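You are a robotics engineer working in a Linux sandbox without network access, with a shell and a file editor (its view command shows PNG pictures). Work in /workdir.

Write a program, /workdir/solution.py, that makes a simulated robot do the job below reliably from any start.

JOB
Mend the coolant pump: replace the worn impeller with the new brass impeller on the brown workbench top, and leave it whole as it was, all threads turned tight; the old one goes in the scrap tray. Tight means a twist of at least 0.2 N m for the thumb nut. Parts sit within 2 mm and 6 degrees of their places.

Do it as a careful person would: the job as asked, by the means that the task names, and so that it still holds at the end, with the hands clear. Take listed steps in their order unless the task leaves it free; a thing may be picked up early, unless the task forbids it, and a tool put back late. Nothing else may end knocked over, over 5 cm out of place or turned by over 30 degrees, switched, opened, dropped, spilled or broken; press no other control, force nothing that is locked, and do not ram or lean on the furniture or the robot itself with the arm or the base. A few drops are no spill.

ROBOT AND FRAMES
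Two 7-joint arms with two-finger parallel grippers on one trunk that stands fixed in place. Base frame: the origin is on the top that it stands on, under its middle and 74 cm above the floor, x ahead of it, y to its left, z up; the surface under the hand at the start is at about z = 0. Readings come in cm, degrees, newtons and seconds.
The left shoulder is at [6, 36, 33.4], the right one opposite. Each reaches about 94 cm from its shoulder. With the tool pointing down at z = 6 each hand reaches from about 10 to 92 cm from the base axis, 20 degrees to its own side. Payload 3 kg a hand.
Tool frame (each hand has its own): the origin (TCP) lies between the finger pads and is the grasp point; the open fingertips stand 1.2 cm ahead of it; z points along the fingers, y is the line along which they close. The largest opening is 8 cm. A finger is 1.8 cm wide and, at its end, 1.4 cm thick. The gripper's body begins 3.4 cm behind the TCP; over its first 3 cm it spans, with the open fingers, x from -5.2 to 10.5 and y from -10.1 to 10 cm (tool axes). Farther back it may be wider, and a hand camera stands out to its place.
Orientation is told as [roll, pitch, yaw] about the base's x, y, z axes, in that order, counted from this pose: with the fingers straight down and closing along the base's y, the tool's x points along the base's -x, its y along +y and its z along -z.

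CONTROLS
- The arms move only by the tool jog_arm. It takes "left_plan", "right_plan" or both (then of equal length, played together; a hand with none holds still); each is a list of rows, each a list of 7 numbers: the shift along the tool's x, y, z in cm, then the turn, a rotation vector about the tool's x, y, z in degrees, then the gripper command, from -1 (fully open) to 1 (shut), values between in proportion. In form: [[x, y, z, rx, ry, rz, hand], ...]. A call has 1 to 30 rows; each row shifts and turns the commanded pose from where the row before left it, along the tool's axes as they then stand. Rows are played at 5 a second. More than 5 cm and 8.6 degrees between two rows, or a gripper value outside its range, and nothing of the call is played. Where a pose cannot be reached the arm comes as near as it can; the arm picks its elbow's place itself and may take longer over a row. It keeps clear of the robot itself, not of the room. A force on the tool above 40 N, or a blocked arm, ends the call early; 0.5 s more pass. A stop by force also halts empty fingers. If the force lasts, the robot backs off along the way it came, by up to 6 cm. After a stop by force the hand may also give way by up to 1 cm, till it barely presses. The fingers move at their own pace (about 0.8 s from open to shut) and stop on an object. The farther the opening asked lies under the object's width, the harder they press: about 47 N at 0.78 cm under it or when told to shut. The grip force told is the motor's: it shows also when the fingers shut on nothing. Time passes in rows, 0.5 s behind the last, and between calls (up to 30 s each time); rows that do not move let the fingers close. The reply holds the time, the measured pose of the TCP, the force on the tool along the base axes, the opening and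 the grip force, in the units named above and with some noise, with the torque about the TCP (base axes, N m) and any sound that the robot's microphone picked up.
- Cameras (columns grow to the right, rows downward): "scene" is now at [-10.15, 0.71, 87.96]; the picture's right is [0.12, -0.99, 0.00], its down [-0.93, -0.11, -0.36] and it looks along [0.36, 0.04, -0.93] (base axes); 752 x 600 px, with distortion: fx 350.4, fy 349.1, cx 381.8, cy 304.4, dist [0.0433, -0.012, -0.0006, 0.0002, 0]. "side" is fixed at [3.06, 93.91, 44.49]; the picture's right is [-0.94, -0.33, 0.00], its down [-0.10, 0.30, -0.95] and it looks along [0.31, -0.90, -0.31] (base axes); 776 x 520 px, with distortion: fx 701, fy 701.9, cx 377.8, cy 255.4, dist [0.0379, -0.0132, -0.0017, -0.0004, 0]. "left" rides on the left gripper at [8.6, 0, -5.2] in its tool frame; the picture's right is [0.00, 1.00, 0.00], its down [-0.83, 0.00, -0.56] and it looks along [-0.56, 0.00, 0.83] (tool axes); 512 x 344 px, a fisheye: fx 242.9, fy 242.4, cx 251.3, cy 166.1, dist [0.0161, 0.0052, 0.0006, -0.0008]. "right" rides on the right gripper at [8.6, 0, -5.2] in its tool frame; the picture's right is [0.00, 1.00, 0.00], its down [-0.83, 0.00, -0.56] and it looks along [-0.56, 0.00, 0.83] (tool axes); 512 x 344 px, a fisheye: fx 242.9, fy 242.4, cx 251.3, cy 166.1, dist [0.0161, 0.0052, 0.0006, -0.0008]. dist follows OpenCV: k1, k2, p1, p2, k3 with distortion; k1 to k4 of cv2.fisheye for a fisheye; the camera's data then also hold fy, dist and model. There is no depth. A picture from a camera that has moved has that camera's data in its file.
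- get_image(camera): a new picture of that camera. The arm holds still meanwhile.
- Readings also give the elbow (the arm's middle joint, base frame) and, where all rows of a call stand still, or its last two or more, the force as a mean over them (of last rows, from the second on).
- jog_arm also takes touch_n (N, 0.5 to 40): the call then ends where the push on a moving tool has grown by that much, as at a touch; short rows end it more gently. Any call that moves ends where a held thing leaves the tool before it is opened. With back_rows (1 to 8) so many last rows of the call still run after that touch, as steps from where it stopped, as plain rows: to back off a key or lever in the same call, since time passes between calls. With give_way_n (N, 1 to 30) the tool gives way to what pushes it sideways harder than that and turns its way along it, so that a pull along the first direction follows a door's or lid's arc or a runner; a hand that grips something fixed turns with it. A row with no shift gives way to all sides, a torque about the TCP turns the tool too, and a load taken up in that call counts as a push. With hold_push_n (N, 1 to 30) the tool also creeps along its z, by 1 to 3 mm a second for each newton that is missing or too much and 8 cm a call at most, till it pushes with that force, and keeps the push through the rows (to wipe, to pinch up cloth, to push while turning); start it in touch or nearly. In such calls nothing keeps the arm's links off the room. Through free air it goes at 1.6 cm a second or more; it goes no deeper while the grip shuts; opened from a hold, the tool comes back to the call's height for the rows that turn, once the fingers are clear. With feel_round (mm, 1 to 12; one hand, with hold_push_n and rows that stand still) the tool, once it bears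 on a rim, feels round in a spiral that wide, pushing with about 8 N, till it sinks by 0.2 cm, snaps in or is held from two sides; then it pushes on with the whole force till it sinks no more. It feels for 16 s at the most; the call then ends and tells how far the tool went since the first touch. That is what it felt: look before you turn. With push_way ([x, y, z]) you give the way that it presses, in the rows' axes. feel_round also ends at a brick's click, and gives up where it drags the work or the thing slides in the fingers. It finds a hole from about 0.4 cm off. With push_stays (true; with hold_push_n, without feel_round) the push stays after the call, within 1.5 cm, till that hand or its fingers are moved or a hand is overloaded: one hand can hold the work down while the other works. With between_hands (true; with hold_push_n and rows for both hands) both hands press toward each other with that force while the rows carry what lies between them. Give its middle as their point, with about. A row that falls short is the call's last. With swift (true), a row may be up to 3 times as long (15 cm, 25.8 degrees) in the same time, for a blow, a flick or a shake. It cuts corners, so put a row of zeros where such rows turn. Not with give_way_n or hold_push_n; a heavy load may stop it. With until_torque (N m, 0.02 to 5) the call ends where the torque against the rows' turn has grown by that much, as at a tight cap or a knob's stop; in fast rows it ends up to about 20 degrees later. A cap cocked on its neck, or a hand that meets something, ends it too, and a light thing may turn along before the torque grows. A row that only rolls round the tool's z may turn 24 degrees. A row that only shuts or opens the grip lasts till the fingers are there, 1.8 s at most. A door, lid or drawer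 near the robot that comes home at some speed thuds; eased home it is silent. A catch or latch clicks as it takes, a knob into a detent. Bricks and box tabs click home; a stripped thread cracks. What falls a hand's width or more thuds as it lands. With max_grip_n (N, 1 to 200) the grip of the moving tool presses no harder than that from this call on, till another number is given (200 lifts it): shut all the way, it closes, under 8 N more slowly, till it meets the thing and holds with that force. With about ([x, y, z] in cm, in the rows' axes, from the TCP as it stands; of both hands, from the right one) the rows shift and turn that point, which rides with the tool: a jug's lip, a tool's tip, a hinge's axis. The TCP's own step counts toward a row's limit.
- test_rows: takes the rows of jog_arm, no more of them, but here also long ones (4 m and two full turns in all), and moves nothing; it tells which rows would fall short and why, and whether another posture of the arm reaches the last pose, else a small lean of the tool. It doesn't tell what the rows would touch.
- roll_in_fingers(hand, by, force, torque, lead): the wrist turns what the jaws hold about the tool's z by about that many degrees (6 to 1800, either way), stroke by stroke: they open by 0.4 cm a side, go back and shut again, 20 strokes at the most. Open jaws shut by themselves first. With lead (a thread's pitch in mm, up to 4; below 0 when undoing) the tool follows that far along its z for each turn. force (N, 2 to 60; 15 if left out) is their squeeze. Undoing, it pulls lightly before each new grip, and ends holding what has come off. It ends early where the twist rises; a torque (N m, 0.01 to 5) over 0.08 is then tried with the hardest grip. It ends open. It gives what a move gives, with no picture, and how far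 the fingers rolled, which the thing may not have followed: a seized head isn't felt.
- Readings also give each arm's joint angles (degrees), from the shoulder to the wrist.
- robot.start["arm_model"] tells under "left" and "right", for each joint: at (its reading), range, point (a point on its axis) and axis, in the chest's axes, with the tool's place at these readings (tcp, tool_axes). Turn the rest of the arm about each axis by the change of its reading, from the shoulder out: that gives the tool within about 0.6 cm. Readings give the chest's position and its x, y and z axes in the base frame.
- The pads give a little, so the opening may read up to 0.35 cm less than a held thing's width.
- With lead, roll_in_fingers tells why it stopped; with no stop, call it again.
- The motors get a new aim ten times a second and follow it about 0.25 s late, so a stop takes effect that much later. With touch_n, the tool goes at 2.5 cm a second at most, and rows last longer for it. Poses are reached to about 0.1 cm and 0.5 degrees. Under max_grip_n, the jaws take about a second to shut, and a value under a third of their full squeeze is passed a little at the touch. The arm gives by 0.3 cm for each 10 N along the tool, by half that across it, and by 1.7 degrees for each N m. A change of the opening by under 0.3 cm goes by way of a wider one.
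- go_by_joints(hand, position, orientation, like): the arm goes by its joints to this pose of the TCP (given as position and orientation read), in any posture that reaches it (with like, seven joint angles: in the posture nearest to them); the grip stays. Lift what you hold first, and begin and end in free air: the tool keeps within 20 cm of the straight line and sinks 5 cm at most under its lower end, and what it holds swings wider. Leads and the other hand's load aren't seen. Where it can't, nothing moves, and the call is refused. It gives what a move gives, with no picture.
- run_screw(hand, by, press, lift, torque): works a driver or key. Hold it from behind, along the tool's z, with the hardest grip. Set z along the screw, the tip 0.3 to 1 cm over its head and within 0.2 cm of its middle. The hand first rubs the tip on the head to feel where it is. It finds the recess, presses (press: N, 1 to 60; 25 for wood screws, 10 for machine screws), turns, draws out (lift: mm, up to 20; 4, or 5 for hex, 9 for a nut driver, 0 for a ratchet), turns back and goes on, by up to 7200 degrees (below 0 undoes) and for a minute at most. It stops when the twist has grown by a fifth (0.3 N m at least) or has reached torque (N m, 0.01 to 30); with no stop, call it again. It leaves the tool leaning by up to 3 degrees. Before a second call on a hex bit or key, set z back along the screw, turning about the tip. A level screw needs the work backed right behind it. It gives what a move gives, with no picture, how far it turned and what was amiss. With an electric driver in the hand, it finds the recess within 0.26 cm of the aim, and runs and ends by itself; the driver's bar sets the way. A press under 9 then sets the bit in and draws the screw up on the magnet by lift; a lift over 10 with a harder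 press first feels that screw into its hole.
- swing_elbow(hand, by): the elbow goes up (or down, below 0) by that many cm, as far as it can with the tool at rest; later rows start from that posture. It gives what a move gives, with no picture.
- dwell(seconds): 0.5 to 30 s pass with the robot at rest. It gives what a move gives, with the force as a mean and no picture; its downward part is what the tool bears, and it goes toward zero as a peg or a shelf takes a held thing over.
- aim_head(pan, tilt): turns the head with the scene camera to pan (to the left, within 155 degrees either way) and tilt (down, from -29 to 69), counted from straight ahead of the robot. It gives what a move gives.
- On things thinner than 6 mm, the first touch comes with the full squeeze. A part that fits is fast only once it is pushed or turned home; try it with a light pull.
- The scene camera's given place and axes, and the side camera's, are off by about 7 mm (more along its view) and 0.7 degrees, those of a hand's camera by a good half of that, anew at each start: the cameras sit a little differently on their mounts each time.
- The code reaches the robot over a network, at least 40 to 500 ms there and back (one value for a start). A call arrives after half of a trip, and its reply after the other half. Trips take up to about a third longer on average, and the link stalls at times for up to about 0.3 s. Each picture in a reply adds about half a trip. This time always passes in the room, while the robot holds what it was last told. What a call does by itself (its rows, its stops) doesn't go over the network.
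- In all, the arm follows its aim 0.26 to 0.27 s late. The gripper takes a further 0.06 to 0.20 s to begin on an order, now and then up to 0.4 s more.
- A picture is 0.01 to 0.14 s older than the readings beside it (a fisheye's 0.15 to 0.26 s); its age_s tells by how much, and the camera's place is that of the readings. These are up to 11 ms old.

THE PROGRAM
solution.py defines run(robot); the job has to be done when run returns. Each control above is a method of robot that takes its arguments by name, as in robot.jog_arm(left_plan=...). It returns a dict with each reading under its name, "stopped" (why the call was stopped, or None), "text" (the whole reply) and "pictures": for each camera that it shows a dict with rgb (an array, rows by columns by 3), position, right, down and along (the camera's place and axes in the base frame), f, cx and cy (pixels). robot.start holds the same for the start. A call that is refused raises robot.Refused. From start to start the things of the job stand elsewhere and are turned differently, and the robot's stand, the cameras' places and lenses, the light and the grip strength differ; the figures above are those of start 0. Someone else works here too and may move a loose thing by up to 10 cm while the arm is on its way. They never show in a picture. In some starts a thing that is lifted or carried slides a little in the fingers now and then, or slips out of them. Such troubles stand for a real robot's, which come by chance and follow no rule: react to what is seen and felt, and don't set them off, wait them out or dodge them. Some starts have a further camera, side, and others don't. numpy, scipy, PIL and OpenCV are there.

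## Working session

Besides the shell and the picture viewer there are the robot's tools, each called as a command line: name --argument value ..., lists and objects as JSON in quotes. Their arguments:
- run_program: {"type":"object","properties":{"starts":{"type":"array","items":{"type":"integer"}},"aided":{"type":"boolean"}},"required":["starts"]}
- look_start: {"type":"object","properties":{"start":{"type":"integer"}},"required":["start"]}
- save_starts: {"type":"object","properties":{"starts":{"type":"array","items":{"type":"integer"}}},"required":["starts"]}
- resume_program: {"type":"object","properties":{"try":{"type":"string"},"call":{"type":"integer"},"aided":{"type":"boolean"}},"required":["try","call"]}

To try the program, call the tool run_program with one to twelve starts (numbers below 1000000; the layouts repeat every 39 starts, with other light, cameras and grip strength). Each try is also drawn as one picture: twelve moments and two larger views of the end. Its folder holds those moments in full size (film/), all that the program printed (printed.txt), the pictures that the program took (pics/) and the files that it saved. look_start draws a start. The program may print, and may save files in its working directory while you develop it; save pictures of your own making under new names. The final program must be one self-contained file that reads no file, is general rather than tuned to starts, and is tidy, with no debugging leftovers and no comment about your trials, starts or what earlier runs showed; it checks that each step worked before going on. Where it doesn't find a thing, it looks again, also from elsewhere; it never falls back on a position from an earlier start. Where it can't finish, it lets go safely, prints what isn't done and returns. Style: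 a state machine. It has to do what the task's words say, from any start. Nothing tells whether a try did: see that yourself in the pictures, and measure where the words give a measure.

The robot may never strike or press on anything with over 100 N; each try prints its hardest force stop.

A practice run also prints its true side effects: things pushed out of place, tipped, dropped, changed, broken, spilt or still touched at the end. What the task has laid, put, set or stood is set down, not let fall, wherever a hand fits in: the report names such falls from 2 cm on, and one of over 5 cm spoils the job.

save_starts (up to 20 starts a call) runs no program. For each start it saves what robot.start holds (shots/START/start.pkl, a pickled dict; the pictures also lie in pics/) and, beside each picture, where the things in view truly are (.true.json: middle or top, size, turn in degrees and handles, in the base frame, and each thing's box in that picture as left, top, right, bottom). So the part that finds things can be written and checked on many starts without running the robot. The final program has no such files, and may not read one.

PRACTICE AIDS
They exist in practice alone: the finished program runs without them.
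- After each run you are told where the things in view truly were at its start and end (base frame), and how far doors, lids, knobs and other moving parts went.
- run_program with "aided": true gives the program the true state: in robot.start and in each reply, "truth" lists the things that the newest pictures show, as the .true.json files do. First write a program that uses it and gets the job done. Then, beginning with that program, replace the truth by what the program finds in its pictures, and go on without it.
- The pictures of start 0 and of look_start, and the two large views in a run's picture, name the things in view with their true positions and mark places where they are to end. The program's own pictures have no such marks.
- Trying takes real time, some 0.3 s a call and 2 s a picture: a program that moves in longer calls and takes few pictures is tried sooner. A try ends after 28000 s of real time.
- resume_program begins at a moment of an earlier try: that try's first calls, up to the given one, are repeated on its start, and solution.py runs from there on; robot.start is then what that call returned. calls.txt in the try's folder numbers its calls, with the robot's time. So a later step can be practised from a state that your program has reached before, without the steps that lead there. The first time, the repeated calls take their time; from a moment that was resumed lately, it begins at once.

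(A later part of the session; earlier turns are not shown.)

```bash
cd /workdir; n=$(grep -n "PRINT lift_off" runs/035_start66/log.txt | cut -d: -f1); sed -n "$((n-32)),$((n+40))p" runs/035_start66/log.txt | cut -c1-260; grep ADJUST runs/035_start66/log.txt; tail -22 runs/035_start66/log.txt | cut -c1-240
```

```text
  245 test 4 None
  246 t532.8 jog_18  [30.09, -19.39, 13.52] [0.3, 0.3, -79.9] F [-0.4, 1.0, 0.4] Tz -0.01 gap 3.16 0.0 el [16, 18, 58] J [57, 25, 10]  
  247 t534.1 jog_1  [30.09, -19.39, 13.52] [0.3, 0.2, -79.8] F [-0.29, 0.09, 0.24] Tz 0.0 gap 7.18 0.1 el [16, 18, 58] J [57, 25, 10]  
  248 t537.8 jog_15 touch=4 [30.08, -19.35, 6.23] [-0.3, 0.0, -80.4] F [0.4, 0.4, -0.3] Tz -0.01 gap 7.18 0.1 el [18, 15, 55] J [57, 34, 9]  
  249 t540.0 jog_8 touch=4 [30.13, -19.43, 3.94] [-0.3, -0.1, -80.4] F [-0.5, -0.1, 0.1] Tz 0.01 gap 7.18 0.0 el [19, 14, 54] J [58, 37, 8]  
  250 t541.7 jog_1 max_g=60 [30.08, -19.44, 3.91] [0.2, -0.2, -80.4] F [-0.39, -0.04, -0.05] Tz 0.01 gap 5.78 41.0 el [18, 14, 54] J [58, 37, 8]  
  251 t544.0 jog_8  [30.11, -19.38, 8.22] [0.1, -0.2, -80.4] F [0.0, 0.6, -1.3] Tz -0.02 gap 5.78 40.7 el [18, 15, 56] J [57, 31, 10]  
== PARK chamber call 251 t 544.0 cpu 32
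  252 test 6 None
  253 t549.9 jog_25  [44.89, -18.98, 13.59] [0.0, 0.0, 44.9] F [0.5, 0.1, -1.0] Tz -0.03 gap 5.77 40.8 el [18, 14, 54] J [67, 36, -14]  
  254 t555.0 jog_22 touch=4 [44.96, -19.01, 2.72] [0.0, 0.0, 44.9] F [0.2, -0.1, -1.0] Tz 0.0 gap 5.77 40.9 el [20, 11, 49] J [65, 48, -11]  
  255 t556.7 jog_9 touch=4 [45.12, -18.97, 2.26] [0.0, -0.1, 44.9] F [-0.2, 0.8, 0.9] Tz 0.01 gap 5.77 41.0 el [20, 10, 49] J [64, 48, -11] STOP stopped in row 5 (left hand): the force  
  256 t557.8 jog_1  [45.01, -18.95, 2.28] [0.0, -0.1, 44.9] F [0.11, -0.06, 0.13] Tz 0.0 gap 7.18 0.1 el [20, 10, 49] J [64, 48, -11]  
  257 test 2 None
  258 t560.1 jog_7  [44.96, -18.93, 13.57] [0.1, -0.1, 44.9] F [0.7, -0.6, -0.3] Tz -0.02 gap 7.18 0.0 el [18, 14, 54] J [66, 36, -13]  
  259 t561.0 jog_1  [44.96, -18.93, 13.55] [0.0, -0.1, 44.9] F [-0.07, 0.27, -0.03] Tz -0.02 gap 7.18 0.0 el [18, 14, 54] J [66, 36, -13]  
  260 image left
SEEN 260 chamber 13.5 True err [-0.06 -0.09] yaw -6.1 true [45.0, -18.9, 1.3] 0
== INSPECT impeller call 260 t 561.0 cpu 33
  261 test 5 None
  262 t566.1 jog_20  [30.86, -23.5, 13.45] [-0.2, 0.2, -80.0] F [0.1, 0.8, -0.1] Tz -0.03 gap 7.18 0.3 el [18, 16, 56] J [55, 32, 13]  
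  263 t567.0 jog_1  [30.86, -23.5, 13.45] [-0.2, 0.2, -79.9] F [0.35, 0.18, 0.02] Tz -0.01 gap 7.18 0.0 el [18, 16, 56] J [55, 32, 13]  
  264 image left
== LIFT_OFF worn impeller call 264 t 567.0 cpu 33
  265 test 2 None
  266 t569.4 jog_6  [30.09, -19.41, 13.54] [-0.2, 0.0, -80.5] F [1.2, -0.4, -0.3] Tz 0.03 gap 7.18 0.1 el [16, 18, 59] J [55, 25, 12]  
  267 t570.7 jog_1  [30.09, -19.41, 13.53] [-0.2, 0.0, -80.5] F [-0.07, -0.21, 0.12] Tz 0.03 gap 3.26 0.1 el [16, 18, 59] J [55, 25, 12]  
  268 t574.5 jog_16 touch=4 [30.17, -19.43, 5.58] [0.0, 0.0, -80.1] F [-0.6, -0.1, -0.5] Tz 0.0 gap 3.26 0.1 el [19, 15, 54] J [56, 35, 10]  
  269 t575.5 jog_1  [30.04, -19.4, 5.48] [0.0, 0.0, -80.1] F [0.1, -0.3, 0.2] Tz 0.0 gap 3.26 0.0 el [19, 15, 54] J [56, 35, 10]  
  270 t576.9 jog_4 touch=4 [29.99, -19.39, 4.45] [0.0, 0.0, -80.1] F [0.0, -0.2, -0.1] Tz 0.03 gap 3.26 0.0 el [19, 14, 54] J [57, 36, 10]  
  271 t578.3 jog_1 max_g=60 [30.0, -19.4, 4.48] [0.0, 0.0, -80.1] F [0.27, -0.17, 0.43] Tz 0.02 gap 1.79 40.9 el [19, 14, 54] J [57, 36, 10]  
  272 t580.6 jog_7  [30.04, -19.41, 6.64] [0.1, 0.0, -79.8] F [1.4, 0.7, 0.0] Tz 0.15 gap 1.05 40.9 el [18, 15, 55] J [56, 34, 10] STOP stopped in row 7 (left hand): the force  stops so far: 1, the hardest at 48 N
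PRINT lift_off: stopped in row 7 (left hand): the force on the tool passed its limit at 48 N (the readings are from after the stop); the commanded pose is now the measured one
== SCRAP worn impeller call 272 t 580.6 cpu 33
== PARK worn impeller call 272 t 580.6 cpu 33
  273 test 3 None
  274 t581.9 jog_13  [30.04, -19.41, 6.64] [0.2, -0.1, -79.5] F [0.3, 0.3, 0.1] Tz 0.11 gap 1.05 40.4 el [18, 15, 55] J [56, 34, 10] STOP stopped in row 3 (left hand): the force  stops so far: 2, the hardest at 52 N
PRINT park: stopped in row 3 (left hand): the force on the tool passed its limit at 52 N (the readings are from after the stop); the commanded pose is now the measured one
== PARK worn impeller call 274 t 581.9 cpu 33
  275 test 4 None
  276 t583.2 jog_17  [30.04, -19.41, 6.64] [0.2, -0.1, -79.3] F [0.1, -0.9, -0.3] Tz -0.06 gap 1.05 40.6 el [18, 15, 55] J [56, 34, 10] STOP stopped in row 3 (left hand): the force  stops so far: 3, the hardest at 53 N
PRINT park: stopped in row 3 (left hand): the force on the tool passed its limit at 53 N (the readings are from after the stop); the commanded pose is now the measured one
== PARK worn impeller call 276 t 583.2 cpu 33
  277 test 4 None
  278 t584.5 jog_17  [30.04, -19.41, 6.64] [0.2, -0.1, -79.1] F [0.2, -0.7, 0.4] Tz 0.0 gap 1.05 40.6 el [18, 15, 55] J [56, 34, 10] STOP stopped in row 3 (left hand): the force  stops so far: 4, the hardest at 53 N
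PRINT park: stopped in row 3 (left hand): the force on the tool passed its limit at 44 N (the readings are from after the stop); the commanded pose is now the measured one
== PARK worn impeller call 278 t 584.5 cpu 33
  279 test 4 None
  280 t585.9 jog_17  [30.04, -19.41, 6.64] [0.2, -0.1, -79.0] F [0.2, 0.6, 0.5] Tz 0.2 gap 1.05 40.8 el [18, 15, 55] J [56, 34, 10] STOP stopped in row 3 (left hand): the force  stops so far: 5, the hardest at 53 N
PRINT park: stopped in row 3 (left hand): the force on the tool passed its limit at 52 N (the readings are from after the stop); the commanded pose is now the measured one
== PARK worn impeller call 280 t 585.9 cpu 33
  281 test 4 None
  282 t587.2 jog_17  [30.04, -19.41, 6.64] [0.2, -0.1, -78.7] F [-0.3, -1.1, 0.1] Tz 0.09 gap 1.04 40.7 el [18, 15, 55] J [56, 34, 10] STOP stopped in row 3 (left hand): the force  stops so far: 6, the hardest at 53 N
PRINT park: stopped in row 3 (left hand): the force on the tool passed its limit at 50 N (the readings are from after the stop); the commanded pose is now the measured one
== PARK worn impeller call 282 t 587.2 cpu 33
== GIVE_UP worn impeller call 282 t 587.2 cpu 33
PRINT Not done: the impeller is not on the pump; the chamber is not on the pump; the cover is not on the pump; the thumb nut is not on the pump; the worn impeller is not in the scrap tray; the thumb nuts are not known to be tight.
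  283 test 3 None
  284 t589.5 jog_13  [30.04, -19.41, 6.64] [0.2, -0.1, -78.4] F [-0.5, 0.1, 0.7] Tz 0.04 gap 1.04 40.9 el [18, 15, 55] J [56, 34, 10] STOP stopped in row 3 (left hand): the force  stops so far: 7, the hardest at 53 N
  285 t590.7 jog_29 touch=4 [30.04, -19.41, 6.64] [0.2, -0.1, -78.1] F [-0.8, 0.7, 1.5] Tz 0.03 gap 1.04 40.8 el [18, 15, 55] J [56, 34, 10] STOP stopped in row 2 (left hand): the force  stops so far: 7, the hardest at 53 N
  286 t592.0 jog_1  [30.04, -19.41, 6.64] [0.2, -0.1, -78.6] F [0.14, 0.04, 0.18] Tz -0.02 gap 2.02 0.1 el [18, 15, 55] J [56, 34, 11]  stops so far: 7, the hardest at 53 N
  287 t598.7 jog_30  [30.01, -19.43, 24.64] [0.2, -0.1, -78.6] F [1.1, 0.1, -0.2] Tz -0.03 gap 2.02 0.0 el [14, 22, 62] J [52, 15, 15]  stops so far: 7, the hardest at 53 N
  288 t601.2 jog_9  [29.95, -19.38, 30.05] [0.2, -0.1, -78.6] F [0.0, 0.1, 0.0] Tz 0.04 gap 2.02 0.1 el [13, 24, 63] J [52, 12, 16]  stops so far: 7, the hardest at 53 N
ADJUST 4 [ 30.05 -19.41] -45.19 [ 0.63  0.33 -0.45] [ 0.41 -0.17  0.04] 0.79 [30.1, -19.4, 7.9]
PRINT park: stopped in row 3 (left hand): the force on the tool passed its limit at 53 N (the readings are from after the stop); the commanded pose is now the measured one
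== PARK worn impeller call 276 t 583.2 cpu 33
  277 test 4 None
  278 t584.5 jog_17  [30.04, -19.41, 6.64] [0.2, -0.1, -79.1] F [0.2, -0.7, 0.4] Tz 0.0 gap 1.05 40.6 el [18, 15, 55] J [56, 34, 10] STOP stopped in row 3 (left hand): the force  stops so far: 4, the hardest at 53 N
PRINT park: stopped in row 3 (left hand): the force on the tool passed its limit at 44 N (the readings are from after the stop); the commanded pose is now the measured one
== PARK worn impeller call 278 t 584.5 cpu 33
  279 test 4 None
  280 t585.9 jog_17  [30.04, -19.41, 6.64] [0.2, -0.1, -79.0] F [0.2, 0.6, 0.5] Tz 0.2 gap 1.05 40.8 el [18, 15, 55] J [56, 34, 10] STOP stopped in row 3 (left hand): the force  stops so far: 5, the hardest at 53 N
PRINT park: stopped in row 3 (left hand): the force on the tool passed its limit at 52 N (the readings are from after the stop); the commanded pose is now the measured one
== PARK worn impeller call 280 t 585.9 cpu 33
  281 test 4 None
  282 t587.2 jog_17  [30.04, -19.41, 6.64] [0.2, -0.1, -78.7] F [-0.3, -1.1, 0.1] Tz 0.09 gap 1.04 40.7 el [18, 15, 55] J [56, 34, 10] STOP stopped in row 3 (left hand): the force  stops so far: 6, the hardest at 53 N
PRINT park: stopped in row 3 (left hand): the force on the tool passed its limit at 50 N (the readings are from after the stop); the commanded pose is now the measured one
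== PARK worn impeller call 282 t 587.2 cpu 33
== GIVE_UP worn impeller call 282 t 587.2 cpu 33
PRINT Not done: the impeller is not on the pump; the chamber is not on the pump; the cover is not on the pump; the thumb nut is not on the pump; the worn impeller is not in the scrap tray; the thumb nuts are not known to be tight.
  283 test 3 None
  284 t589.5 jog_13  [30.04, -19.41, 6.64] [0.2, -0.1, -78.4] F [-0.5, 0.1, 0.7] Tz 0.04 gap 1.04 40.9 el [18, 15, 55] J [56, 34, 10] STOP stopped in row 3 (left hand): the force  stops so far: 7, the hardest at 53 N
  285 t590.7 jog_29 touch=4 [30.04, -19.41, 6.64] [0.2, -0.1, -78.1] F [-0.8, 0.7, 1.5] Tz 0.03 gap 1.04 40.8 el [18, 15, 55] J [56, 34, 10] STOP stopped in row 2 (left hand): the force  stops so far: 7, the hardest at 53 N
  286 t592.0 jog_1  [30.04, -19.41, 6.64] [0.2, -0.1, -78.6] F [0.14, 0.04, 0.18] Tz -0.02 gap 2.02 0.1 el [18, 15, 55] J [56, 34, 11]  stops so far: 7, the hardest at 53 N
  287 t598.7 jog_30  [30.01, -19.43, 24.64] [0.2, -0.1, -78.6] F [1.1, 0.1, -0.2] Tz -0.03 gap 2.02 0.0 el [14, 22, 62] J [52, 15, 15]  stops so far: 7, the hardest at 53 N
  288 t601.2 jog_9  [29.95, -19.38, 30.05] [0.2, -0.1, -78.6] F [0.0, 0.1, 0.0] Tz 0.04 gap 2.02 0.1 el [13, 24, 63] J [52, 12, 16]  stops so far: 7, the hardest at 53 N
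```

View /workdir/runs/035_start66/film.png

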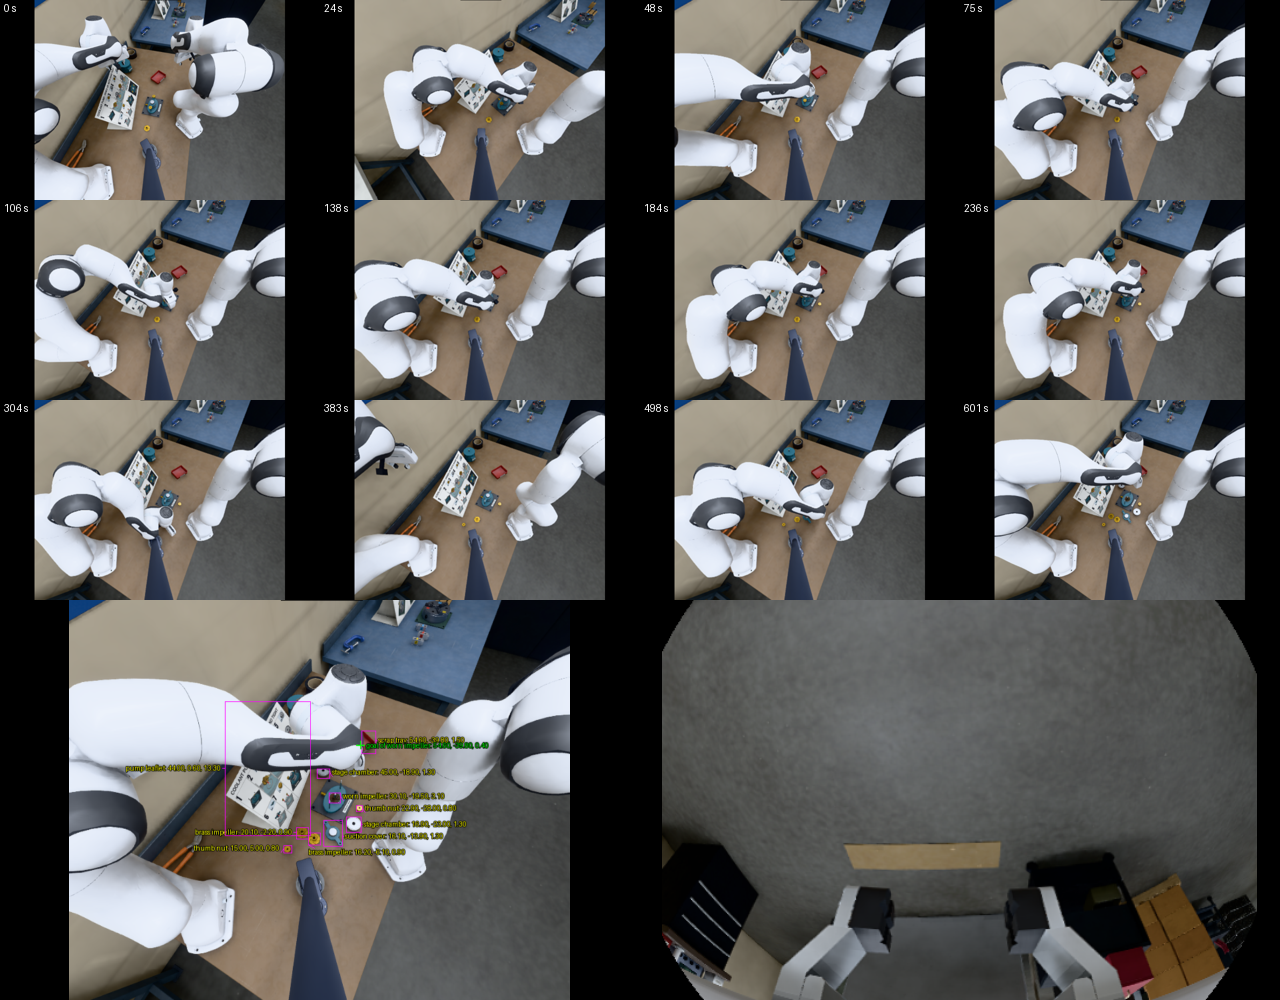

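```bash
cd /workdir; for r in 035_start70 034_start47; do for n in $(grep -n "PRINT fit: the thumb" runs/$r/log.txt | cut -d: -f1); do sed -n "$((n-16)),$((n+1))p" runs/$r/log.txt | cut -c1-200; echo; done; grep ADJUST runs/$r/log.txt; done
```

```text
SEEN 339 thumb nut 13.5 True err [-0.01 -0.3 ] yaw 11.9 true [35.0, 9.9, 0.8] 0
  340 test 1 None
  341 t715.2 jog_1  [34.97, 9.69, 13.57] [0.0, 0.3, -90.4] F [-0.3, -0.3, 0.2] Tz 0.02 gap 3.56 0.1 el [10, 31, 65] J [17, -4, 26]  
  342 t716.4 jog_1  [34.97, 9.69, 13.55] [0.2, 0.2, -90.4] F [0.01, -0.16, -0.03] Tz -0.01 gap 4.05 0.2 el [10, 31, 65] J [17, -4, 26]  
  343 t721.4 jog_21 touch=4 [34.99, 9.47, 3.19] [0.1, -0.3, -90.4] F [0.4, -0.4, 0.4] Tz -0.02 gap 4.05 0.0 el [21, 27, 61] J [26, 19, 11]  
  344 t722.4 jog_1  [35.02, 9.56, 3.19] [0.2, 0.2, -89.8] F [-0.4, -0.2, 0.3] Tz -0.01 gap 4.05 0.0 el [21, 27, 61] J [26, 18, 10]  
  345 t724.2 jog_5 touch=4 [34.91, 9.64, 1.8] [-0.4, -0.1, -90.4] F [-0.9, 0.0, 0.3] Tz -0.01 gap 4.05 0.0 el [23, 26, 60] J [27, 21, 9]  
  346 t725.4 jog_1 max_g=60 [34.92, 9.65, 1.81] [-0.4, -0.2, -90.3] F [-0.35, 0.09, -0.01] Tz 0.0 gap 2.56 44.1 el [23, 26, 60] J [27, 21, 9]  
== FIT thumb nut call 346 t 725.4 cpu 3
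  347 test 4 None
  348 t729.7 jog_16  [27.43, -9.8, 13.44] [0.1, 0.0, -90.2] F [-0.4, 0.0, -0.3] Tz 0.04 gap 2.56 43.9 el [17, 25, 62] J [28, 15, 35]  
  349 t731.3 jog_4 touch=4 [27.4, -9.67, 11.35] [0.1, 0.0, -90.2] F [0.0, 0.2, -1.1] Tz 0.02 gap 2.56 44.5 el [18, 24, 61] J [30, 18, 33]  
  350 t732.2 jog_1  [27.35, -9.78, 11.45] [0.1, 0.0, -90.2] F [-0.1, 0.1, -1.0] Tz 0.01 gap 2.56 44.3 el [18, 24, 61] J [30, 18, 33]  
  351 t734.0 jog_6 touch=4 [27.35, -9.76, 10.91] [0.1, 0.0, -90.2] F [-0.9, 0.4, 0.5] Tz -0.03 gap 2.56 44.1 el [18, 24, 61] J [30, 19, 32] STOP stopped in row 5 (left hand): the force  
  352 t736.0 jog_6 hold_=7 [27.37, -9.77, 10.91] [0.1, -0.2, -90.2] F [-1.42, 0.85, 6.44] Tz -0.02 gap 2.56 44.3 el [18, 24, 61] J [30, 19, 32]  
  353 t737.5 jog_4  [27.42, -9.74, 12.61] [0.1, 0.0, -90.2] F [-0.3, 1.0, 0.6] Tz 0.01 gap 2.56 44.4 el [17, 25, 62] J [29, 16, 34]  
PRINT fit: the thumb nut stays 0.6 cm above its seat
== STAND_UP thumb nut call 353 t 737.5 cpu 3

  388 image left
SEEN 388 thumb nut 13.5 True err [-0.04 -0.38] yaw 11.4 true [13.6, -13.2, 0.8] 0
  389 test 1 None
  390 t809.3 jog_1  [13.54, -13.5, 13.43] [-0.2, 0.1, -104.7] F [-0.1, 0.1, -0.2] Tz 0.0 gap 3.97 0.0 el [11, 22, 63] J [59, 12, 21]  
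  391 t810.3 jog_1  [13.55, -13.49, 13.44] [-0.2, 0.1, -104.7] F [-0.1, -0.24, 0.32] Tz -0.02 gap 3.97 0.0 el [11, 22, 63] J [59, 12, 21]  
  392 t815.3 jog_21 touch=4 [13.59, -13.56, 3.17] [0.3, 0.1, -104.7] F [-0.4, 0.3, -0.9] Tz 0.0 gap 3.97 0.0 el [13, 16, 58] J [65, 28, 13]  
  393 t817.1 jog_5 touch=4 [13.55, -13.66, 1.79] [-0.3, 0.1, -104.7] F [-0.4, 0.1, 0.0] Tz 0.01 gap 3.97 0.1 el [13, 15, 57] J [67, 30, 11]  
  394 t818.5 jog_1 max_g=60 [13.54, -13.65, 1.78] [-0.3, 0.1, -104.7] F [0.12, 0.1, 0.03] Tz -0.01 gap 2.59 43.9 el [13, 15, 57] J [67, 30, 11]  
== FIT thumb nut call 394 t 818.5 cpu 18
  395 test 3 None
  396 t822.3 jog_14  [27.25, -9.66, 13.61] [0.2, 0.2, -104.3] F [0.3, 0.4, 0.0] Tz 0.01 gap 2.59 44.2 el [14, 24, 62] J [48, 12, 16]  
  397 t824.1 jog_5 touch=4 [27.48, -10.05, 11.35] [0.2, -0.4, -104.8] F [-0.5, -0.6, -0.5] Tz -0.03 gap 2.59 44.1 el [15, 23, 61] J [49, 16, 15]  
  398 t825.1 jog_1  [27.36, -9.87, 11.43] [-0.2, 0.0, -104.8] F [-0.1, -0.8, -0.6] Tz -0.01 gap 2.59 44.2 el [15, 22, 62] J [49, 16, 16]  
  399 t826.8 jog_6 touch=4 [27.29, -9.96, 10.88] [-0.1, -0.1, -104.8] F [-1.3, 0.4, 0.7] Tz 0.01 gap 2.59 44.0 el [15, 22, 61] J [49, 16, 15] STOP stopped in row 5 (left hand): the force  
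  400 t828.8 jog_6 hold_=7 [27.3, -9.96, 10.88] [0.0, -0.2, -104.8] F [-1.36, 0.29, 5.69] Tz 0.03 gap 2.59 44.2 el [15, 22, 61] J [49, 16, 15]  
  401 t830.4 jog_4  [27.33, -9.87, 12.67] [-0.1, -0.1, -104.8] F [-0.8, -0.3, -0.1] Tz -0.02 gap 2.59 43.9 el [15, 23, 62] J [48, 14, 16]  
PRINT fit: the thumb nut stays 0.6 cm above its seat
== STAND_UP thumb nut call 401 t 830.4 cpu 18

ADJUST 4 [ 27.39 -15.02] -89.89 [-0.03  0.2   0.03] [ 0.5  -0.06  0.13] 0.71 [27.5, -15.0, 7.9]
  337 t673.5 jog_1  [24.96, -4.05, 13.56] [0.2, 0.5, 29.6] F [-0.19, 0.38, -0.09] Tz 0.0 gap 3.64 0.1 el [11, 27, 64] J [50, 4, 14]  
  338 image left
SEEN 338 thumb nut 13.5 True err [-0.01 -0.15] yaw 6.5 true [25.0, -4.0, 0.8] 0
  339 test 1 None
  340 t674.8 jog_1  [25.0, -4.14, 13.51] [0.2, -0.3, 29.6] F [-0.3, 0.5, 0.2] Tz 0.01 gap 3.64 0.1 el [11, 27, 64] J [50, 4, 14]  
  341 t676.1 jog_1  [24.99, -4.11, 13.51] [0.2, -0.2, 29.6] F [-0.14, 0.06, -0.19] Tz 0.03 gap 4.05 0.0 el [11, 27, 64] J [50, 4, 14]  
  342 t681.0 jog_21 touch=4 [24.94, -4.2, 3.16] [-0.1, 0.1, 29.5] F [-0.4, 0.1, -0.7] Tz -0.03 gap 4.05 0.1 el [16, 19, 60] J [55, 22, 8]  
  343 t682.7 jog_5 touch=4 [25.06, -4.17, 1.81] [-0.1, 0.1, 29.6] F [-0.3, -0.9, -0.2] Tz -0.04 gap 4.05 0.0 el [16, 18, 59] J [58, 24, 4]  
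  344 t684.0 jog_1 max_g=60 [25.05, -4.16, 1.83] [-0.1, 0.1, 29.5] F [0.04, -0.07, 0.35] Tz -0.01 gap 2.56 51.2 el [16, 18, 59] J [58, 24, 4]  
== FIT thumb nut call 344 t 684.0 cpu 4
  345 test 3 None
  346 t687.4 jog_13  [26.4, -15.6, 13.44] [-0.1, -0.2, 29.5] F [-0.3, -0.9, 0.3] Tz 0.01 gap 2.56 51.5 el [14, 20, 61] J [58, 19, 11]  
  347 t688.9 jog_4 touch=4 [26.51, -15.71, 11.51] [-0.1, -0.2, 29.5] F [-0.8, 0.3, 0.2] Tz -0.01 gap 2.56 50.7 el [15, 19, 60] J [58, 21, 10]  
  348 t690.3 jog_6 touch=4 [26.58, -15.8, 10.92] [-0.1, -0.2, 29.5] F [-0.2, 0.4, -0.2] Tz 0.02 gap 2.56 51.3 el [15, 19, 60] J [58, 22, 10] STOP stopped in row 4 (left hand): the force  
  349 t692.2 jog_6 hold_=7 [26.59, -15.79, 10.91] [-0.1, 0.1, 29.5] F [0.17, 0.62, 5.83] Tz 0.01 gap 2.56 50.9 el [15, 19, 60] J [58, 22, 10]  
  350 t693.6 jog_4  [26.5, -15.74, 12.58] [0.2, 0.1, 29.5] F [1.0, 0.4, -0.4] Tz -0.02 gap 2.56 50.9 el [15, 19, 60] J [58, 20, 11]  
PRINT fit: the thumb nut stays 0.6 cm above its seat
== STAND_UP thumb nut call 350 t 693.6 cpu 4

ADJUST 4 [ 30.12 -19.47] -45.42 [ 0.13  0.13 -0.47] [0.65 0.12 0.15] 0.73 [30.0, -19.5, 7.9]
```

```bash
cd /workdir; n=$(grep -n "PRINT pick" runs/035_start13/log.txt | cut -d: -f1); sed -n "$((n-8)),$((n+2))p" runs/035_start13/log.txt | cut -c1-300; grep "^==\|SIGHT\|TAKE\|PRINT" runs/035_start13/log.txt | sed -n 22,40p;  grep "^==\|SIGHT\|TAKE\|PRINT" runs/035_start65/log.txt | cut -c1-200
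```

```text
  230 t446.0 jog_7  [24.14, -36.38, 13.49] [0.1, 0.1, 141.0] F [0.6, 0.7, 0.7] Tz 0.0 gap 3.18 0.1 el [22, 10, 45] J [48, 58, 43]  
  231 t446.9 jog_1  [24.16, -36.38, 13.44] [0.1, 0.0, 141.0] F [-0.1, 0.18, -0.22] Tz 0.0 gap 3.18 0.0 el [22, 10, 45] J [48, 58, 43]  
  232 image left
== PICK impeller call 232 t 446.9 cpu 3
  233 test 3 None
  234 test 3 None
  235 t448.9 jog_14  [19.57, -27.99, 13.65] [-0.1, -0.1, 148.0] F [0.3, 0.3, -0.2] Tz -0.02 gap 3.18 0.1 el [22, 16, 52] J [38, 43, 46]  left hand out of reach, approached as far as the arm can: row 4 (row 4: the arm would meet the other arm; short by 2.8 cm and 2.0 degrees)
  236 t450.8 jog_6  [24.26, -36.07, 13.4] [-0.1, 0.0, 141.1] F [0.8, -0.6, 1.0] Tz 0.02 gap 3.18 0.0 el [22, 10, 45] J [48, 57, 43]  
PRINT pick: the left hand does not get to [  10.    0.   14. -191.]
== SEARCH impeller call 236 t 450.8 cpu 3
  237 test 4 row 1, 2, 3, 4 (row 1: the arm would meet the other arm; short by 13.1 cm and 0.0 degrees; another posture of the arm reaches the last pose)
== SEARCH impeller call 236 t 450.8 cpu 3
SIGHT 252 1.61 [9.87 0.16 0.71] 180 lug 180 true ([9.9, 0.1, 0.9], 0, 84.0, 'err', np.float64(0.2))
SIGHT 252 0.43 [ 34.16 -16.69   2.77] 80 lug 0 true ([36.0, -19.0, 0.9], 0, -10.0, 'err', np.float64(3.49))
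SIGHT 252 0.17 [26.72  1.87  2.39] 60 lug 0 true ([9.9, 0.1, 0.9], 0, 84.0, 'err', np.float64(16.98))
SIGHT 252 0.43 [33.72  2.19  2.18] 50 lug 0 true ([36.0, -19.0, 0.9], 0, -10.0, 'err', np.float64(21.35))
SIGHT 252 0.54 [33.37  2.07  2.26] 50 lug 0 true ([36.0, -19.0, 0.9], 0, -10.0, 'err', np.float64(21.28))
SIGHT 266 1.51 [9.87 0.02 0.86] 0 lug 0 true ([9.9, 0.1, 0.9], 0, 84.0, 'err', np.float64(0.1))
== PICK impeller call 266 t 505.7 cpu 14
== FIT impeller call 281 t 529.0 cpu 14
== PICK chamber call 291 t 551.5 cpu 14
== FIT chamber call 302 t 567.8 cpu 14
== PICK impeller call 309 t 582.1 cpu 14
== FIT impeller call 321 t 599.1 cpu 14
== PICK chamber call 333 t 622.3 cpu 14
== FIT chamber call 347 t 641.7 cpu 14
== PICK cover call 355 t 656.9 cpu 15
== FIT cover call 367 t 674.0 cpu 15
== PICK thumb nut call 373 t 687.2 cpu 15
== FIT thumb nut call 386 t 704.3 cpu 15
== SURVEY None call 0 t 0 cpu 0
== MEASURE None call 7 t 13.7 cpu 0
== MAP None call 24 t 36.2 cpu 1
== UNSCREW thumb nut call 38 t 60.2 cpu 1
== PARK thumb nut call 65 t 145.4 cpu 2
== UNSCREW thumb nut call 74 t 162.0 cpu 2
== PARK thumb nut call 102 t 243.4 cpu 2
PRINT park: the part has left the fingers
== SEARCH thumb nut call 104 t 244.6 cpu 2
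SIGHT 117 1.08 [ 27.44 -20.23   9.25] 0 lug 174 true ([27.5, -20.2, 9.3], 0, 50.0, 'err', np.float64(0.09))
SIGHT 117 0.64 [16.61  2.65  4.17] 50 lug 0 true ([30.0, 7.0, 0.8], 0, -41.0, 'err', np.float64(14.48))
SIGHT 117 0.42 [13.87  5.27  1.02] 50 lug 0 true ([30.0, 7.0, 0.8], 0, -41.0, 'err', np.float64(16.22))
SIGHT 117 0.47 [16.9   4.09  1.6 ] 120 lug 180 true ([30.0, 7.0, 0.8], 0, -41.0, 'err', np.float64(13.44))
SIGHT 117 -0.04 [29.04  5.    3.58] 0 lug 0 true ([30.0, 7.0, 0.8], 0, -41.0, 'err', np.float64(3.56))
SIGHT 129 1.26 [ 27.44 -20.23   9.42] 0 lug 171 true ([27.5, -20.2, 9.3], 0, 50.0, 'err', np.float64(0.14))
== RETRIEVE thumb nut call 129 t 292.6 cpu 13
TAKE left [ 27.5  -20.17  10.38 -94.4   -0.1    0.1 ] [-0.06  0.    0.96] [-0.  0. -1.] 2.62
== STAND_UP thumb nut call 137 t 310.0 cpu 14
== SEARCH thumb nut call 143 t 323.8 cpu 15
SIGHT 155 0.94 [ 13.46 -13.4    0.67] 0 lug 0 true ([13.4, -13.4, 0.8], 0, 40.0, 'err', np.float64(0.15))
SIGHT 155 0.14 [15.35  3.53  3.  ] 160 lug 180 true ([30.0, 7.0, 0.8], 0, -41.0, 'err', np.float64(15.22))
SIGHT 155 0.16 [13.57  5.02  1.35] 110 lug 180 true ([30.0, 7.0, 0.8], 0, -41.0, 'err', np.float64(16.56))
SIGHT 155 0.42 [15.41  2.38  1.6 ] 110 lug 180 true ([30.0, 7.0, 0.8], 0, -41.0, 'err', np.float64(15.32))
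SIGHT 155 0.2 [28.23  5.78  4.17] 20 lug 0 true ([30.0, 7.0, 0.8], 0, -41.0, 'err', np.float64(3.99))
SIGHT 167 1.17 [ 13.46 -13.49   0.83] 0 lug 0 true ([13.4, -13.4, 0.8], 0, 40.0, 'err', np.float64(0.11))
== LIFT_OFF cover call 167 t 370.9 cpu 27
== PARK cover call 176 t 387.4 cpu 27
PRINT park: the part has left the fingers
== SEARCH cover call 179 t 396.1 cpu 27
SIGHT 191 0.06 [ 28.32 -10.38   2.13] 140 lug 37 true ([28.5, -7.4, 28.6], 0, -11.0, 'err', np.float64(26.63))
SIGHT 191 0.22 [27.43 -9.69  4.25] 150 lug 121 true ([28.5, -7.4, 28.6], 0, -11.0, 'err', np.float64(24.48))
SIGHT 191 0.2 [27.67 -8.53  9.86] 180 lug 141 true ([28.5, -7.4, 28.6], 0, -11.0, 'err', np.float64(18.8))
SIGHT 191 -0.16 [ 26.78 -20.55   3.2 ] 70 lug 53 true ([28.5, -7.4, 28.6], 0, -11.0, 'err', np.float64(28.65))
SIGHT 191 0.18 [28.56 -8.02 10.43] 150 lug 13 true ([28.5, -7.4, 28.6], 0, -11.0, 'err', np.float64(18.18))
SIGHT 209 0.02 [ 27.83 -10.56   1.24] 180 lug 45 true ([27.4, 6.9, 28.1], 0, -3.0, 'err', np.float64(32.03))
SIGHT 209 0.02 [ 27.89 -10.34   3.54] 180 lug 39 true ([27.4, 6.9, 28.1], 0, -3.0, 'err', np.float64(30.01))
SIGHT 209 0.16 [28.48 -9.29  8.68] 130 lug 33 true ([27.4, 6.9, 28.1], 0, -3.0, 'err', np.float64(25.31))
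SIGHT 209 -0.01 [ 27.54 -11.25   2.54] 150 lug 30 true ([27.4, 6.9, 28.1], 0, -3.0, 'err', np.float64(31.35))
SIGHT 209 0.19 [29.09 -7.8   7.79] 180 lug 162 true ([27.4, 6.9, 28.1], 0, -3.0, 'err', np.float64(25.13))
SIGHT 221 0.37 [ 30.88 -10.2    3.2 ] 60 lug 13 true ([49.3, -15.0, 28.0], 0, 0.0, 'err', np.float64(31.26))
SIGHT 221 0.3 [ 31.54 -11.43   3.72] 60 lug 16 true ([49.3, -15.0, 28.0], 0, 0.0, 'err', np.float64(30.29))
SIGHT 221 0.06 [ 26.96 -20.54   2.13] 130 lug 52 true ([49.3, -15.0, 28.0], 0, 0.0, 'err', np.float64(34.62))
SIGHT 221 0.31 [ 34.45 -11.25   8.86] 120 lug 11 true ([49.3, -15.0, 28.0], 0, 0.0, 'err', np.float64(24.51))
SIGHT 221 0.03 [ 30.99 -14.     3.61] 60 lug 5 true ([49.3, -15.0, 28.0], 0, 0.0, 'err', np.float64(30.52))
SIGHT 234 -0.01 [31.24 -9.84  1.78] 180 lug 180 true ([30.8, -10.1, 12.7], 0, -12.0, 'err', np.float64(10.93))
SIGHT 249 0.15 [ 23.38 -12.96   3.14] 70 lug 14 true ([5.4, -14.9, 28.2], 0, -75.0, 'err', np.float64(30.9))
SIGHT 249 0.35 [ 22.43 -13.5    4.9 ] 110 lug 46 true ([5.4, -14.9, 28.2], 0, -75.0, 'err', np.float64(28.89))
SIGHT 249 0.62 [ 21.38 -15.2    5.28] 60 lug 164 true ([5.4, -14.9, 28.2], 0, -75.0, 'err', np.float64(27.94))
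SIGHT 249 0.37 [ 24.01 -13.98   7.79] 180 lug 57 true ([5.4, -14.9, 28.2], 0, -75.0, 'err', np.float64(27.64))
SIGHT 249 0.12 [ 27.27 -10.16   2.49] 120 lug 122 true ([5.4, -14.9, 28.2], 0, -75.0, 'err', np.float64(34.08))
== RETRIEVE cover call 251 t 554.6 cpu 73
PRINT retrieve: the fingers shut to 0.0 cm instead of 5.65 cm
== SEARCH cover call 259 t 570.9 cpu 74
SIGHT 271 0.84 [ 14.96 -15.83   2.1 ] 20 lug 34 true ([14.9, -16.1, 2.1], 17, -146.0, 'err', np.float64(0.28))
SIGHT 271 0.02 [ 27.02 -10.2    2.13] 130 lug 90 true ([14.9, -16.1, 2.1], 17, -146.0, 'err', np.float64(13.48))
SIGHT 271 0.21 [27.34 -9.71  4.43] 130 lug 166 true ([14.9, -16.1, 2.1], 17, -146.0, 'err', np.float64(14.17))
SIGHT 271 -0.08 [ 27.04 -19.87   2.49] 120 lug 8 true ([14.9, -16.1, 2.1], 17, -146.0, 'err', np.float64(12.72))
SIGHT 271 0.17 [26.56 -9.89  8.68] 130 lug 166 true ([14.9, -16.1, 2.1], 17, -146.0, 'err', np.float64(14.76))
SIGHT 284 0.91 [ 14.96 -16.     1.92] 10 lug 36 true ([14.9, -16.1, 2.1], 17, -146.0, 'err', np.float64(0.21))
== RETRIEVE cover call 284 t 619.2 cpu 88
PRINT retrieve: the fingers shut to 4.95 cm instead of 5.65 cm
== SEARCH cover call 291 t 636.2 cpu 89
SIGHT 303 0.86 [ 15.36 -16.     1.78] 10 lug 33 true ([15.4, -16.0, 2.1], 17, -147.0, 'err', np.float64(0.32))
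SIGHT 303 0.08 [ 27.09 -10.25   2.08] 130 lug 114 true ([15.4, -16.0, 2.1], 17, -147.0, 'err', np.float64(13.03))
SIGHT 303 0.0 [ 26.51 -20.8    2.67] 110 lug 180 true ([15.4, -16.0, 2.1], 17, -147.0, 'err', np.float64(12.12))
SIGHT 303 0.4 [ 22.31 -15.75   5.14] 80 lug 43 true ([15.4, -16.0, 2.1], 17, -147.0, 'err', np.float64(7.55))
SIGHT 303 0.25 [ 22.66 -15.15   3.56] 70 lug 172 true ([15.4, -16.0, 2.1], 17, -147.0, 'err', np.float64(7.46))
SIGHT 315 0.94 [ 15.36 -16.     1.78] 10 lug 33 true ([15.4, -16.0, 2.1], 17, -147.0, 'err', np.float64(0.32))
== RETRIEVE cover call 315 t 683.8 cpu 102
TAKE left [  15.35  -15.98    2.36 -184.8    -0.2    -0.4 ] [0.01 0.   0.58] [-0.08  0.15 -0.99] 5.71
== STAND_UP cover call 323 t 707.7 cpu 103
== SEARCH cover call 329 t 722.6 cpu 104
SIGHT 341 0.31 [30.21 -8.96  3.03] 50 lug 87 true ([37.7, 12.0, 1.3], 0, -32.0, 'err', np.float64(22.33))
SIGHT 341 0.32 [30.2  -8.99  3.08] 50 lug 87 true ([37.7, 12.0, 1.3], 0, -32.0, 'err', np.float64(22.36))
SIGHT 341 0.79 [37.71 12.12  1.24] 0 lug 147 true ([37.7, 12.0, 1.3], 0, -32.0, 'err', np.float64(0.13))
SIGHT 341 0.22 [30.74 -9.21  3.54] 50 lug 93 true ([37.7, 12.0, 1.3], 0, -32.0, 'err', np.float64(22.43))
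SIGHT 341 0.27 [31.16 -7.99  7.79] 180 lug 108 true ([37.7, 12.0, 1.3], 0, -32.0, 'err', np.float64(22.01))
SIGHT 353 1.12 [37.71 11.94  1.24] 0 lug 147 true ([37.7, 12.0, 1.3], 0, -32.0, 'err', np.float64(0.08))
== LIFT_OFF chamber call 353 t 768.8 cpu 116
== PARK chamber call 361 t 787.0 cpu 116
== INSPECT impeller call 370 t 802.7 cpu 117
== LIFT_OFF impeller call 374 t 807.0 cpu 117
== PARK impeller call 381 t 818.2 cpu 117
== LIFT_OFF chamber call 390 t 833.8 cpu 117
== PARK chamber call 397 t 849.0 cpu 117
== INSPECT impeller call 406 t 864.7 cpu 117
== LIFT_OFF worn impeller call 410 t 868.8 cpu 117
== SCRAP worn impeller call 418 t 881.8 cpu 117
== PICK impeller call 429 t 900.4 cpu 117
== FIT impeller call 442 t 918.4 cpu 117
== PICK chamber call 451 t 939.9 cpu 117
== FIT chamber call 462 t 956.8 cpu 117
== PICK impeller call 469 t 971.9 cpu 117
== FIT impeller call 481 t 988.9 cpu 118
== PICK chamber call 491 t 1006.9 cpu 118
== FIT chamber call 503 t 1024.2 cpu 118
PRINT fit: the part has left the fingers
== SEARCH chamber call 505 t 1026.6 cpu 118
SIGHT 517 1.31 [39.62 -4.7   1.2 ] 0 lug 0 true ([39.6, -4.8, 1.3], 0, -83.0, 'err', np.float64(0.14))
SIGHT 517 0.26 [38.04 10.98  2.16] 20 lug 156 true ([39.6, -4.8, 1.3], 0, -83.0, 'err', np.float64(15.88))
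SIGHT 517 0.41 [53.93 -8.21  2.88] 120 lug -180 true ([39.6, -4.8, 1.3], 0, -83.0, 'err', np.float64(14.81))
SIGHT 517 0.44 [55.73  1.25  3.18] 120 lug -180 true ([39.6, -4.8, 1.3], 0, -83.0, 'err', np.float64(17.33))
SIGHT 517 0.22 [ 30.99 -10.7    3.16] 110 lug 49 true ([27.5, -15.0, 3.5], 0, -90.0, 'err', np.float64(5.55))
SIGHT 530 1.44 [39.62 -4.7   1.2 ] 0 lug 0 true ([39.6, -4.8, 1.3], 0, -83.0, 'err', np.float64(0.14))
== PICK chamber call 530 t 1073.8 cpu 132
== FIT chamber call 541 t 1094.2 cpu 132
== PICK cover call 550 t 1110.1 cpu 132
== FIT cover call 562 t 1129.3 cpu 132
PRINT fit: the part has left the fingers
== SEARCH cover call 564 t 1131.7 cpu 132
SIGHT 576 0.76 [37.97 12.52  1.07] 0 lug 144 true ([38.1, 12.6, 1.3], 0, -35.0, 'err', np.float64(0.28))
SIGHT 576 0.33 [ 27.88 -10.35   1.9 ] 180 lug 117 true ([38.1, 12.6, 1.3], 0, -35.0, 'err', np.float64(25.13))
SIGHT 576 0.31 [ 27.8  -10.59   1.24] 180 lug 162 true ([38.1, 12.6, 1.3], 0, -35.0, 'err', np.float64(25.37))
SIGHT 576 0.43 [31.04 -8.01  5.54] 60 lug 87 true ([38.1, 12.6, 1.3], 0, -35.0, 'err', np.float64(22.2))
SIGHT 576 0.28 [ 27.93 -10.23   1.9 ] 180 lug 33 true ([38.1, 12.6, 1.3], 0, -35.0, 'err', np.float64(25.0))
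SIGHT 588 1.12 [37.97 12.52  1.24] 0 lug 144 true ([38.1, 12.6, 1.3], 0, -35.0, 'err', np.float64(0.16))
== PICK cover call 588 t 1178.1 cpu 144
== FIT cover call 600 t 1197.9 cpu 144
PRINT fit: the part has left the fingers
== SEARCH cover call 602 t 1200.2 cpu 144
SIGHT 614 0.3 [ 27.75 -10.59   1.24] 180 lug 168 true ([37.8, 12.2, 1.3], 0, -34.0, 'err', np.float64(24.91))
SIGHT 614 0.3 [30.42 -9.    3.08] 50 lug 90 true ([37.8, 12.2, 1.3], 0, -34.0, 'err', np.float64(22.52))
SIGHT 614 0.74 [37.77 12.29  1.07] 0 lug 147 true ([37.8, 12.2, 1.3], 0, -34.0, 'err', np.float64(0.25))
SIGHT 614 0.23 [29.48 -7.33  7.79] 0 lug 132 true ([37.8, 12.2, 1.3], 0, -34.0, 'err', np.float64(22.2))
SIGHT 614 0.23 [30.42 -9.21  3.54] 50 lug 87 true ([37.8, 12.2, 1.3], 0, -34.0, 'err', np.float64(22.76))
SIGHT 627 1.12 [37.77 12.12  1.24] 0 lug 147 true ([37.8, 12.2, 1.3], 0, -34.0, 'err', np.float64(0.11))
== PICK cover call 627 t 1247.5 cpu 156
== FIT cover call 639 t 1267.0 cpu 157
== PICK thumb nut call 645 t 1280.7 cpu 157
== FIT thumb nut call 657 t 1297.7 cpu 157
== RUN_DOWN thumb nut call 663 t 1309.0 cpu 157
== PICK thumb nut call 678 t 1368.8 cpu 157
== FIT thumb nut call 689 t 1384.5 cpu 157
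== RUN_DOWN thumb nut call 696 t 1396.2 cpu 157
== TIGHTEN None call 711 t 1456.7 cpu 157
== FINISH None call 775 t 1612.2 cpu 157
PRINT The pump is mended, and the worn impeller lies in the scrap tray.
```

```bash
cd /workdir; n=$(grep -n "== PARK cover" runs/035_start65/log.txt | head -1 | cut -d: -f1); sed -n "$((n-5)),$((n+12))p" runs/035_start65/log.txt | cut -c1-260;  n=$(grep -n "== RETRIEVE cover" runs/035_start65/log.txt | head -1 | cut -d: -f1); sed -n "$((n)),$((n+10))p" runs/035_start65/log.txt | cut -c1-260; grep -h "PRINT.*has left" -B1 runs/03[3-5]*/log.txt | grep -o "gap [0-9.]*" | sort | uniq -c
```

```text
  172 t380.1 jog_1  [27.46, -15.09, 10.82] [0.1, 0.1, -89.9] F [-1.0, -0.8, -0.3] Tz -0.01 gap 7.01 0.0 el [10, 17, 60] J [84, 22, -16]  
  173 t382.6 jog_9 touch=4 [27.45, -14.97, 8.16] [0.1, 0.1, -89.9] F [-0.6, -0.1, -0.6] Tz 0.0 gap 7.01 0.2 el [11, 15, 59] J [82, 26, -14]  
  174 t383.6 jog_1  [27.44, -15.0, 8.38] [0.1, 0.1, -89.9] F [-0.4, 0.1, 0.6] Tz 0.01 gap 7.01 0.0 el [11, 15, 59] J [82, 26, -14]  
  175 t385.4 jog_1 max_g=60 [27.46, -15.01, 8.38] [0.0, -0.3, -89.9] F [0.23, 0.03, 0.09] Tz -0.01 gap 5.63 41.2 el [11, 16, 58] J [82, 26, -14]  
  176 t387.4 jog_6  [27.48, -15.06, 11.35] [-0.1, -0.3, -89.9] F [-0.5, 0.0, -1.2] Tz 0.01 gap 5.63 41.2 el [10, 17, 60] J [83, 22, -15]  
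== PARK cover call 176 t 387.4 cpu 27
  177 test 4 None
  178 t390.7 jog_11  [29.94, 0.03, 13.63] [-0.1, -0.1, -134.3] F [0.7, 0.7, -0.6] Tz -0.01 gap 5.63 41.1 el [11, 28, 64] J [71, 2, -14]  
  179 t396.1 jog_22 touch=4 [29.83, 0.07, 2.75] [-0.2, -0.1, -135.1] F [0.3, -0.4, -0.2] Tz -0.01 gap 3.29 41.0 el [15, 18, 60] J [67, 22, -8] STOP stopped in row 22 (left hand): the held  
PRINT park: the part has left the fingers
== SEARCH cover call 179 t 396.1 cpu 27
  180 test 4 None
  181 t400.8 jog_19  [28.68, -7.49, 30.02] [0.1, -0.1, -172.1] F [0.1, 0.8, -1.5] Tz 0.0 gap 3.29 41.1 el [9, 33, 66] J [79, -8, -16]  
  182 t401.8 jog_1  [28.68, -7.48, 30.02] [0.2, -0.1, -172.1] F [-0.09, -0.18, -1.53] Tz 0.03 gap 3.29 41.6 el [9, 33, 66] J [79, -8, -16]  
  183 image left
  184 test 3 None
  185 t405.9 jog_14  [28.71, -7.48, 30.02] [-0.1, 0.2, -93.1] F [-0.3, -0.2, -1.6] Tz -0.03 gap 3.29 40.8 el [9, 33, 66] J [72, -8, -9]  
  186 t406.9 jog_1  [28.7, -7.48, 30.03] [-0.1, 0.2, -93.1] F [0.22, -0.09, -1.32] Tz -0.01 gap 3.29 40.7 el [9, 33, 66] J [72, -8, -9]  
== RETRIEVE cover call 251 t 554.6 cpu 73
  252 test 3 None
  253 t559.2 jog_15  [21.79, -14.97, 13.51] [0.1, -10.0, -164.7] F [-0.5, -0.2, 0.2] Tz -0.02 gap 0.01 27.7 el [8, 19, 62] J [92, 17, -20]  
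  254 t561.0 jog_1  [21.79, -14.96, 13.52] [0.1, -10.0, -164.7] F [0.2, 0.1, 0.08] Tz 0.0 gap 7.81 0.1 el [8, 19, 62] J [92, 17, -20]  
  255 t563.5 jog_9 touch=4 [21.65, -15.25, 9.3] [0.1, -10.0, -164.8] F [1.1, 0.4, -0.2] Tz -0.01 gap 7.81 0.1 el [9, 16, 59] J [89, 23, -17]  
  256 t564.5 jog_1  [21.77, -15.18, 9.33] [0.1, -10.0, -164.7] F [-0.2, -0.6, 0.7] Tz 0.0 gap 7.81 0.1 el [9, 17, 59] J [89, 23, -17]  
  257 t567.6 jog_12 touch=4 [21.73, -15.07, 5.94] [-0.3, -9.7, -165.1] F [0.3, 0.3, 0.5] Tz -0.02 gap 7.81 0.1 el [9, 14, 58] J [89, 28, -16]  
  258 t569.4 jog_1 max_g=60 [21.73, -15.07, 5.94] [-0.3, -9.7, -165.1] F [-0.05, -0.03, -0.13] Tz 0.02 gap 0.0 29.3 el [9, 14, 58] J [89, 28, -16]  
  259 t570.9 jog_1  [21.73, -15.07, 5.93] [-0.3, -9.7, -165.1] F [-0.07, 0.05, 0.01] Tz -0.02 gap 7.07 0.1 el [9, 14, 58] J [89, 28, -16]  
PRINT retrieve: the fingers shut to 0.0 cm instead of 5.65 cm
== SEARCH cover call 259 t 570.9 cpu 74
     15 gap 0.0
      4 gap 0.01
      4 gap 0.02
      3 gap 0.03
      1 gap 3.29
```

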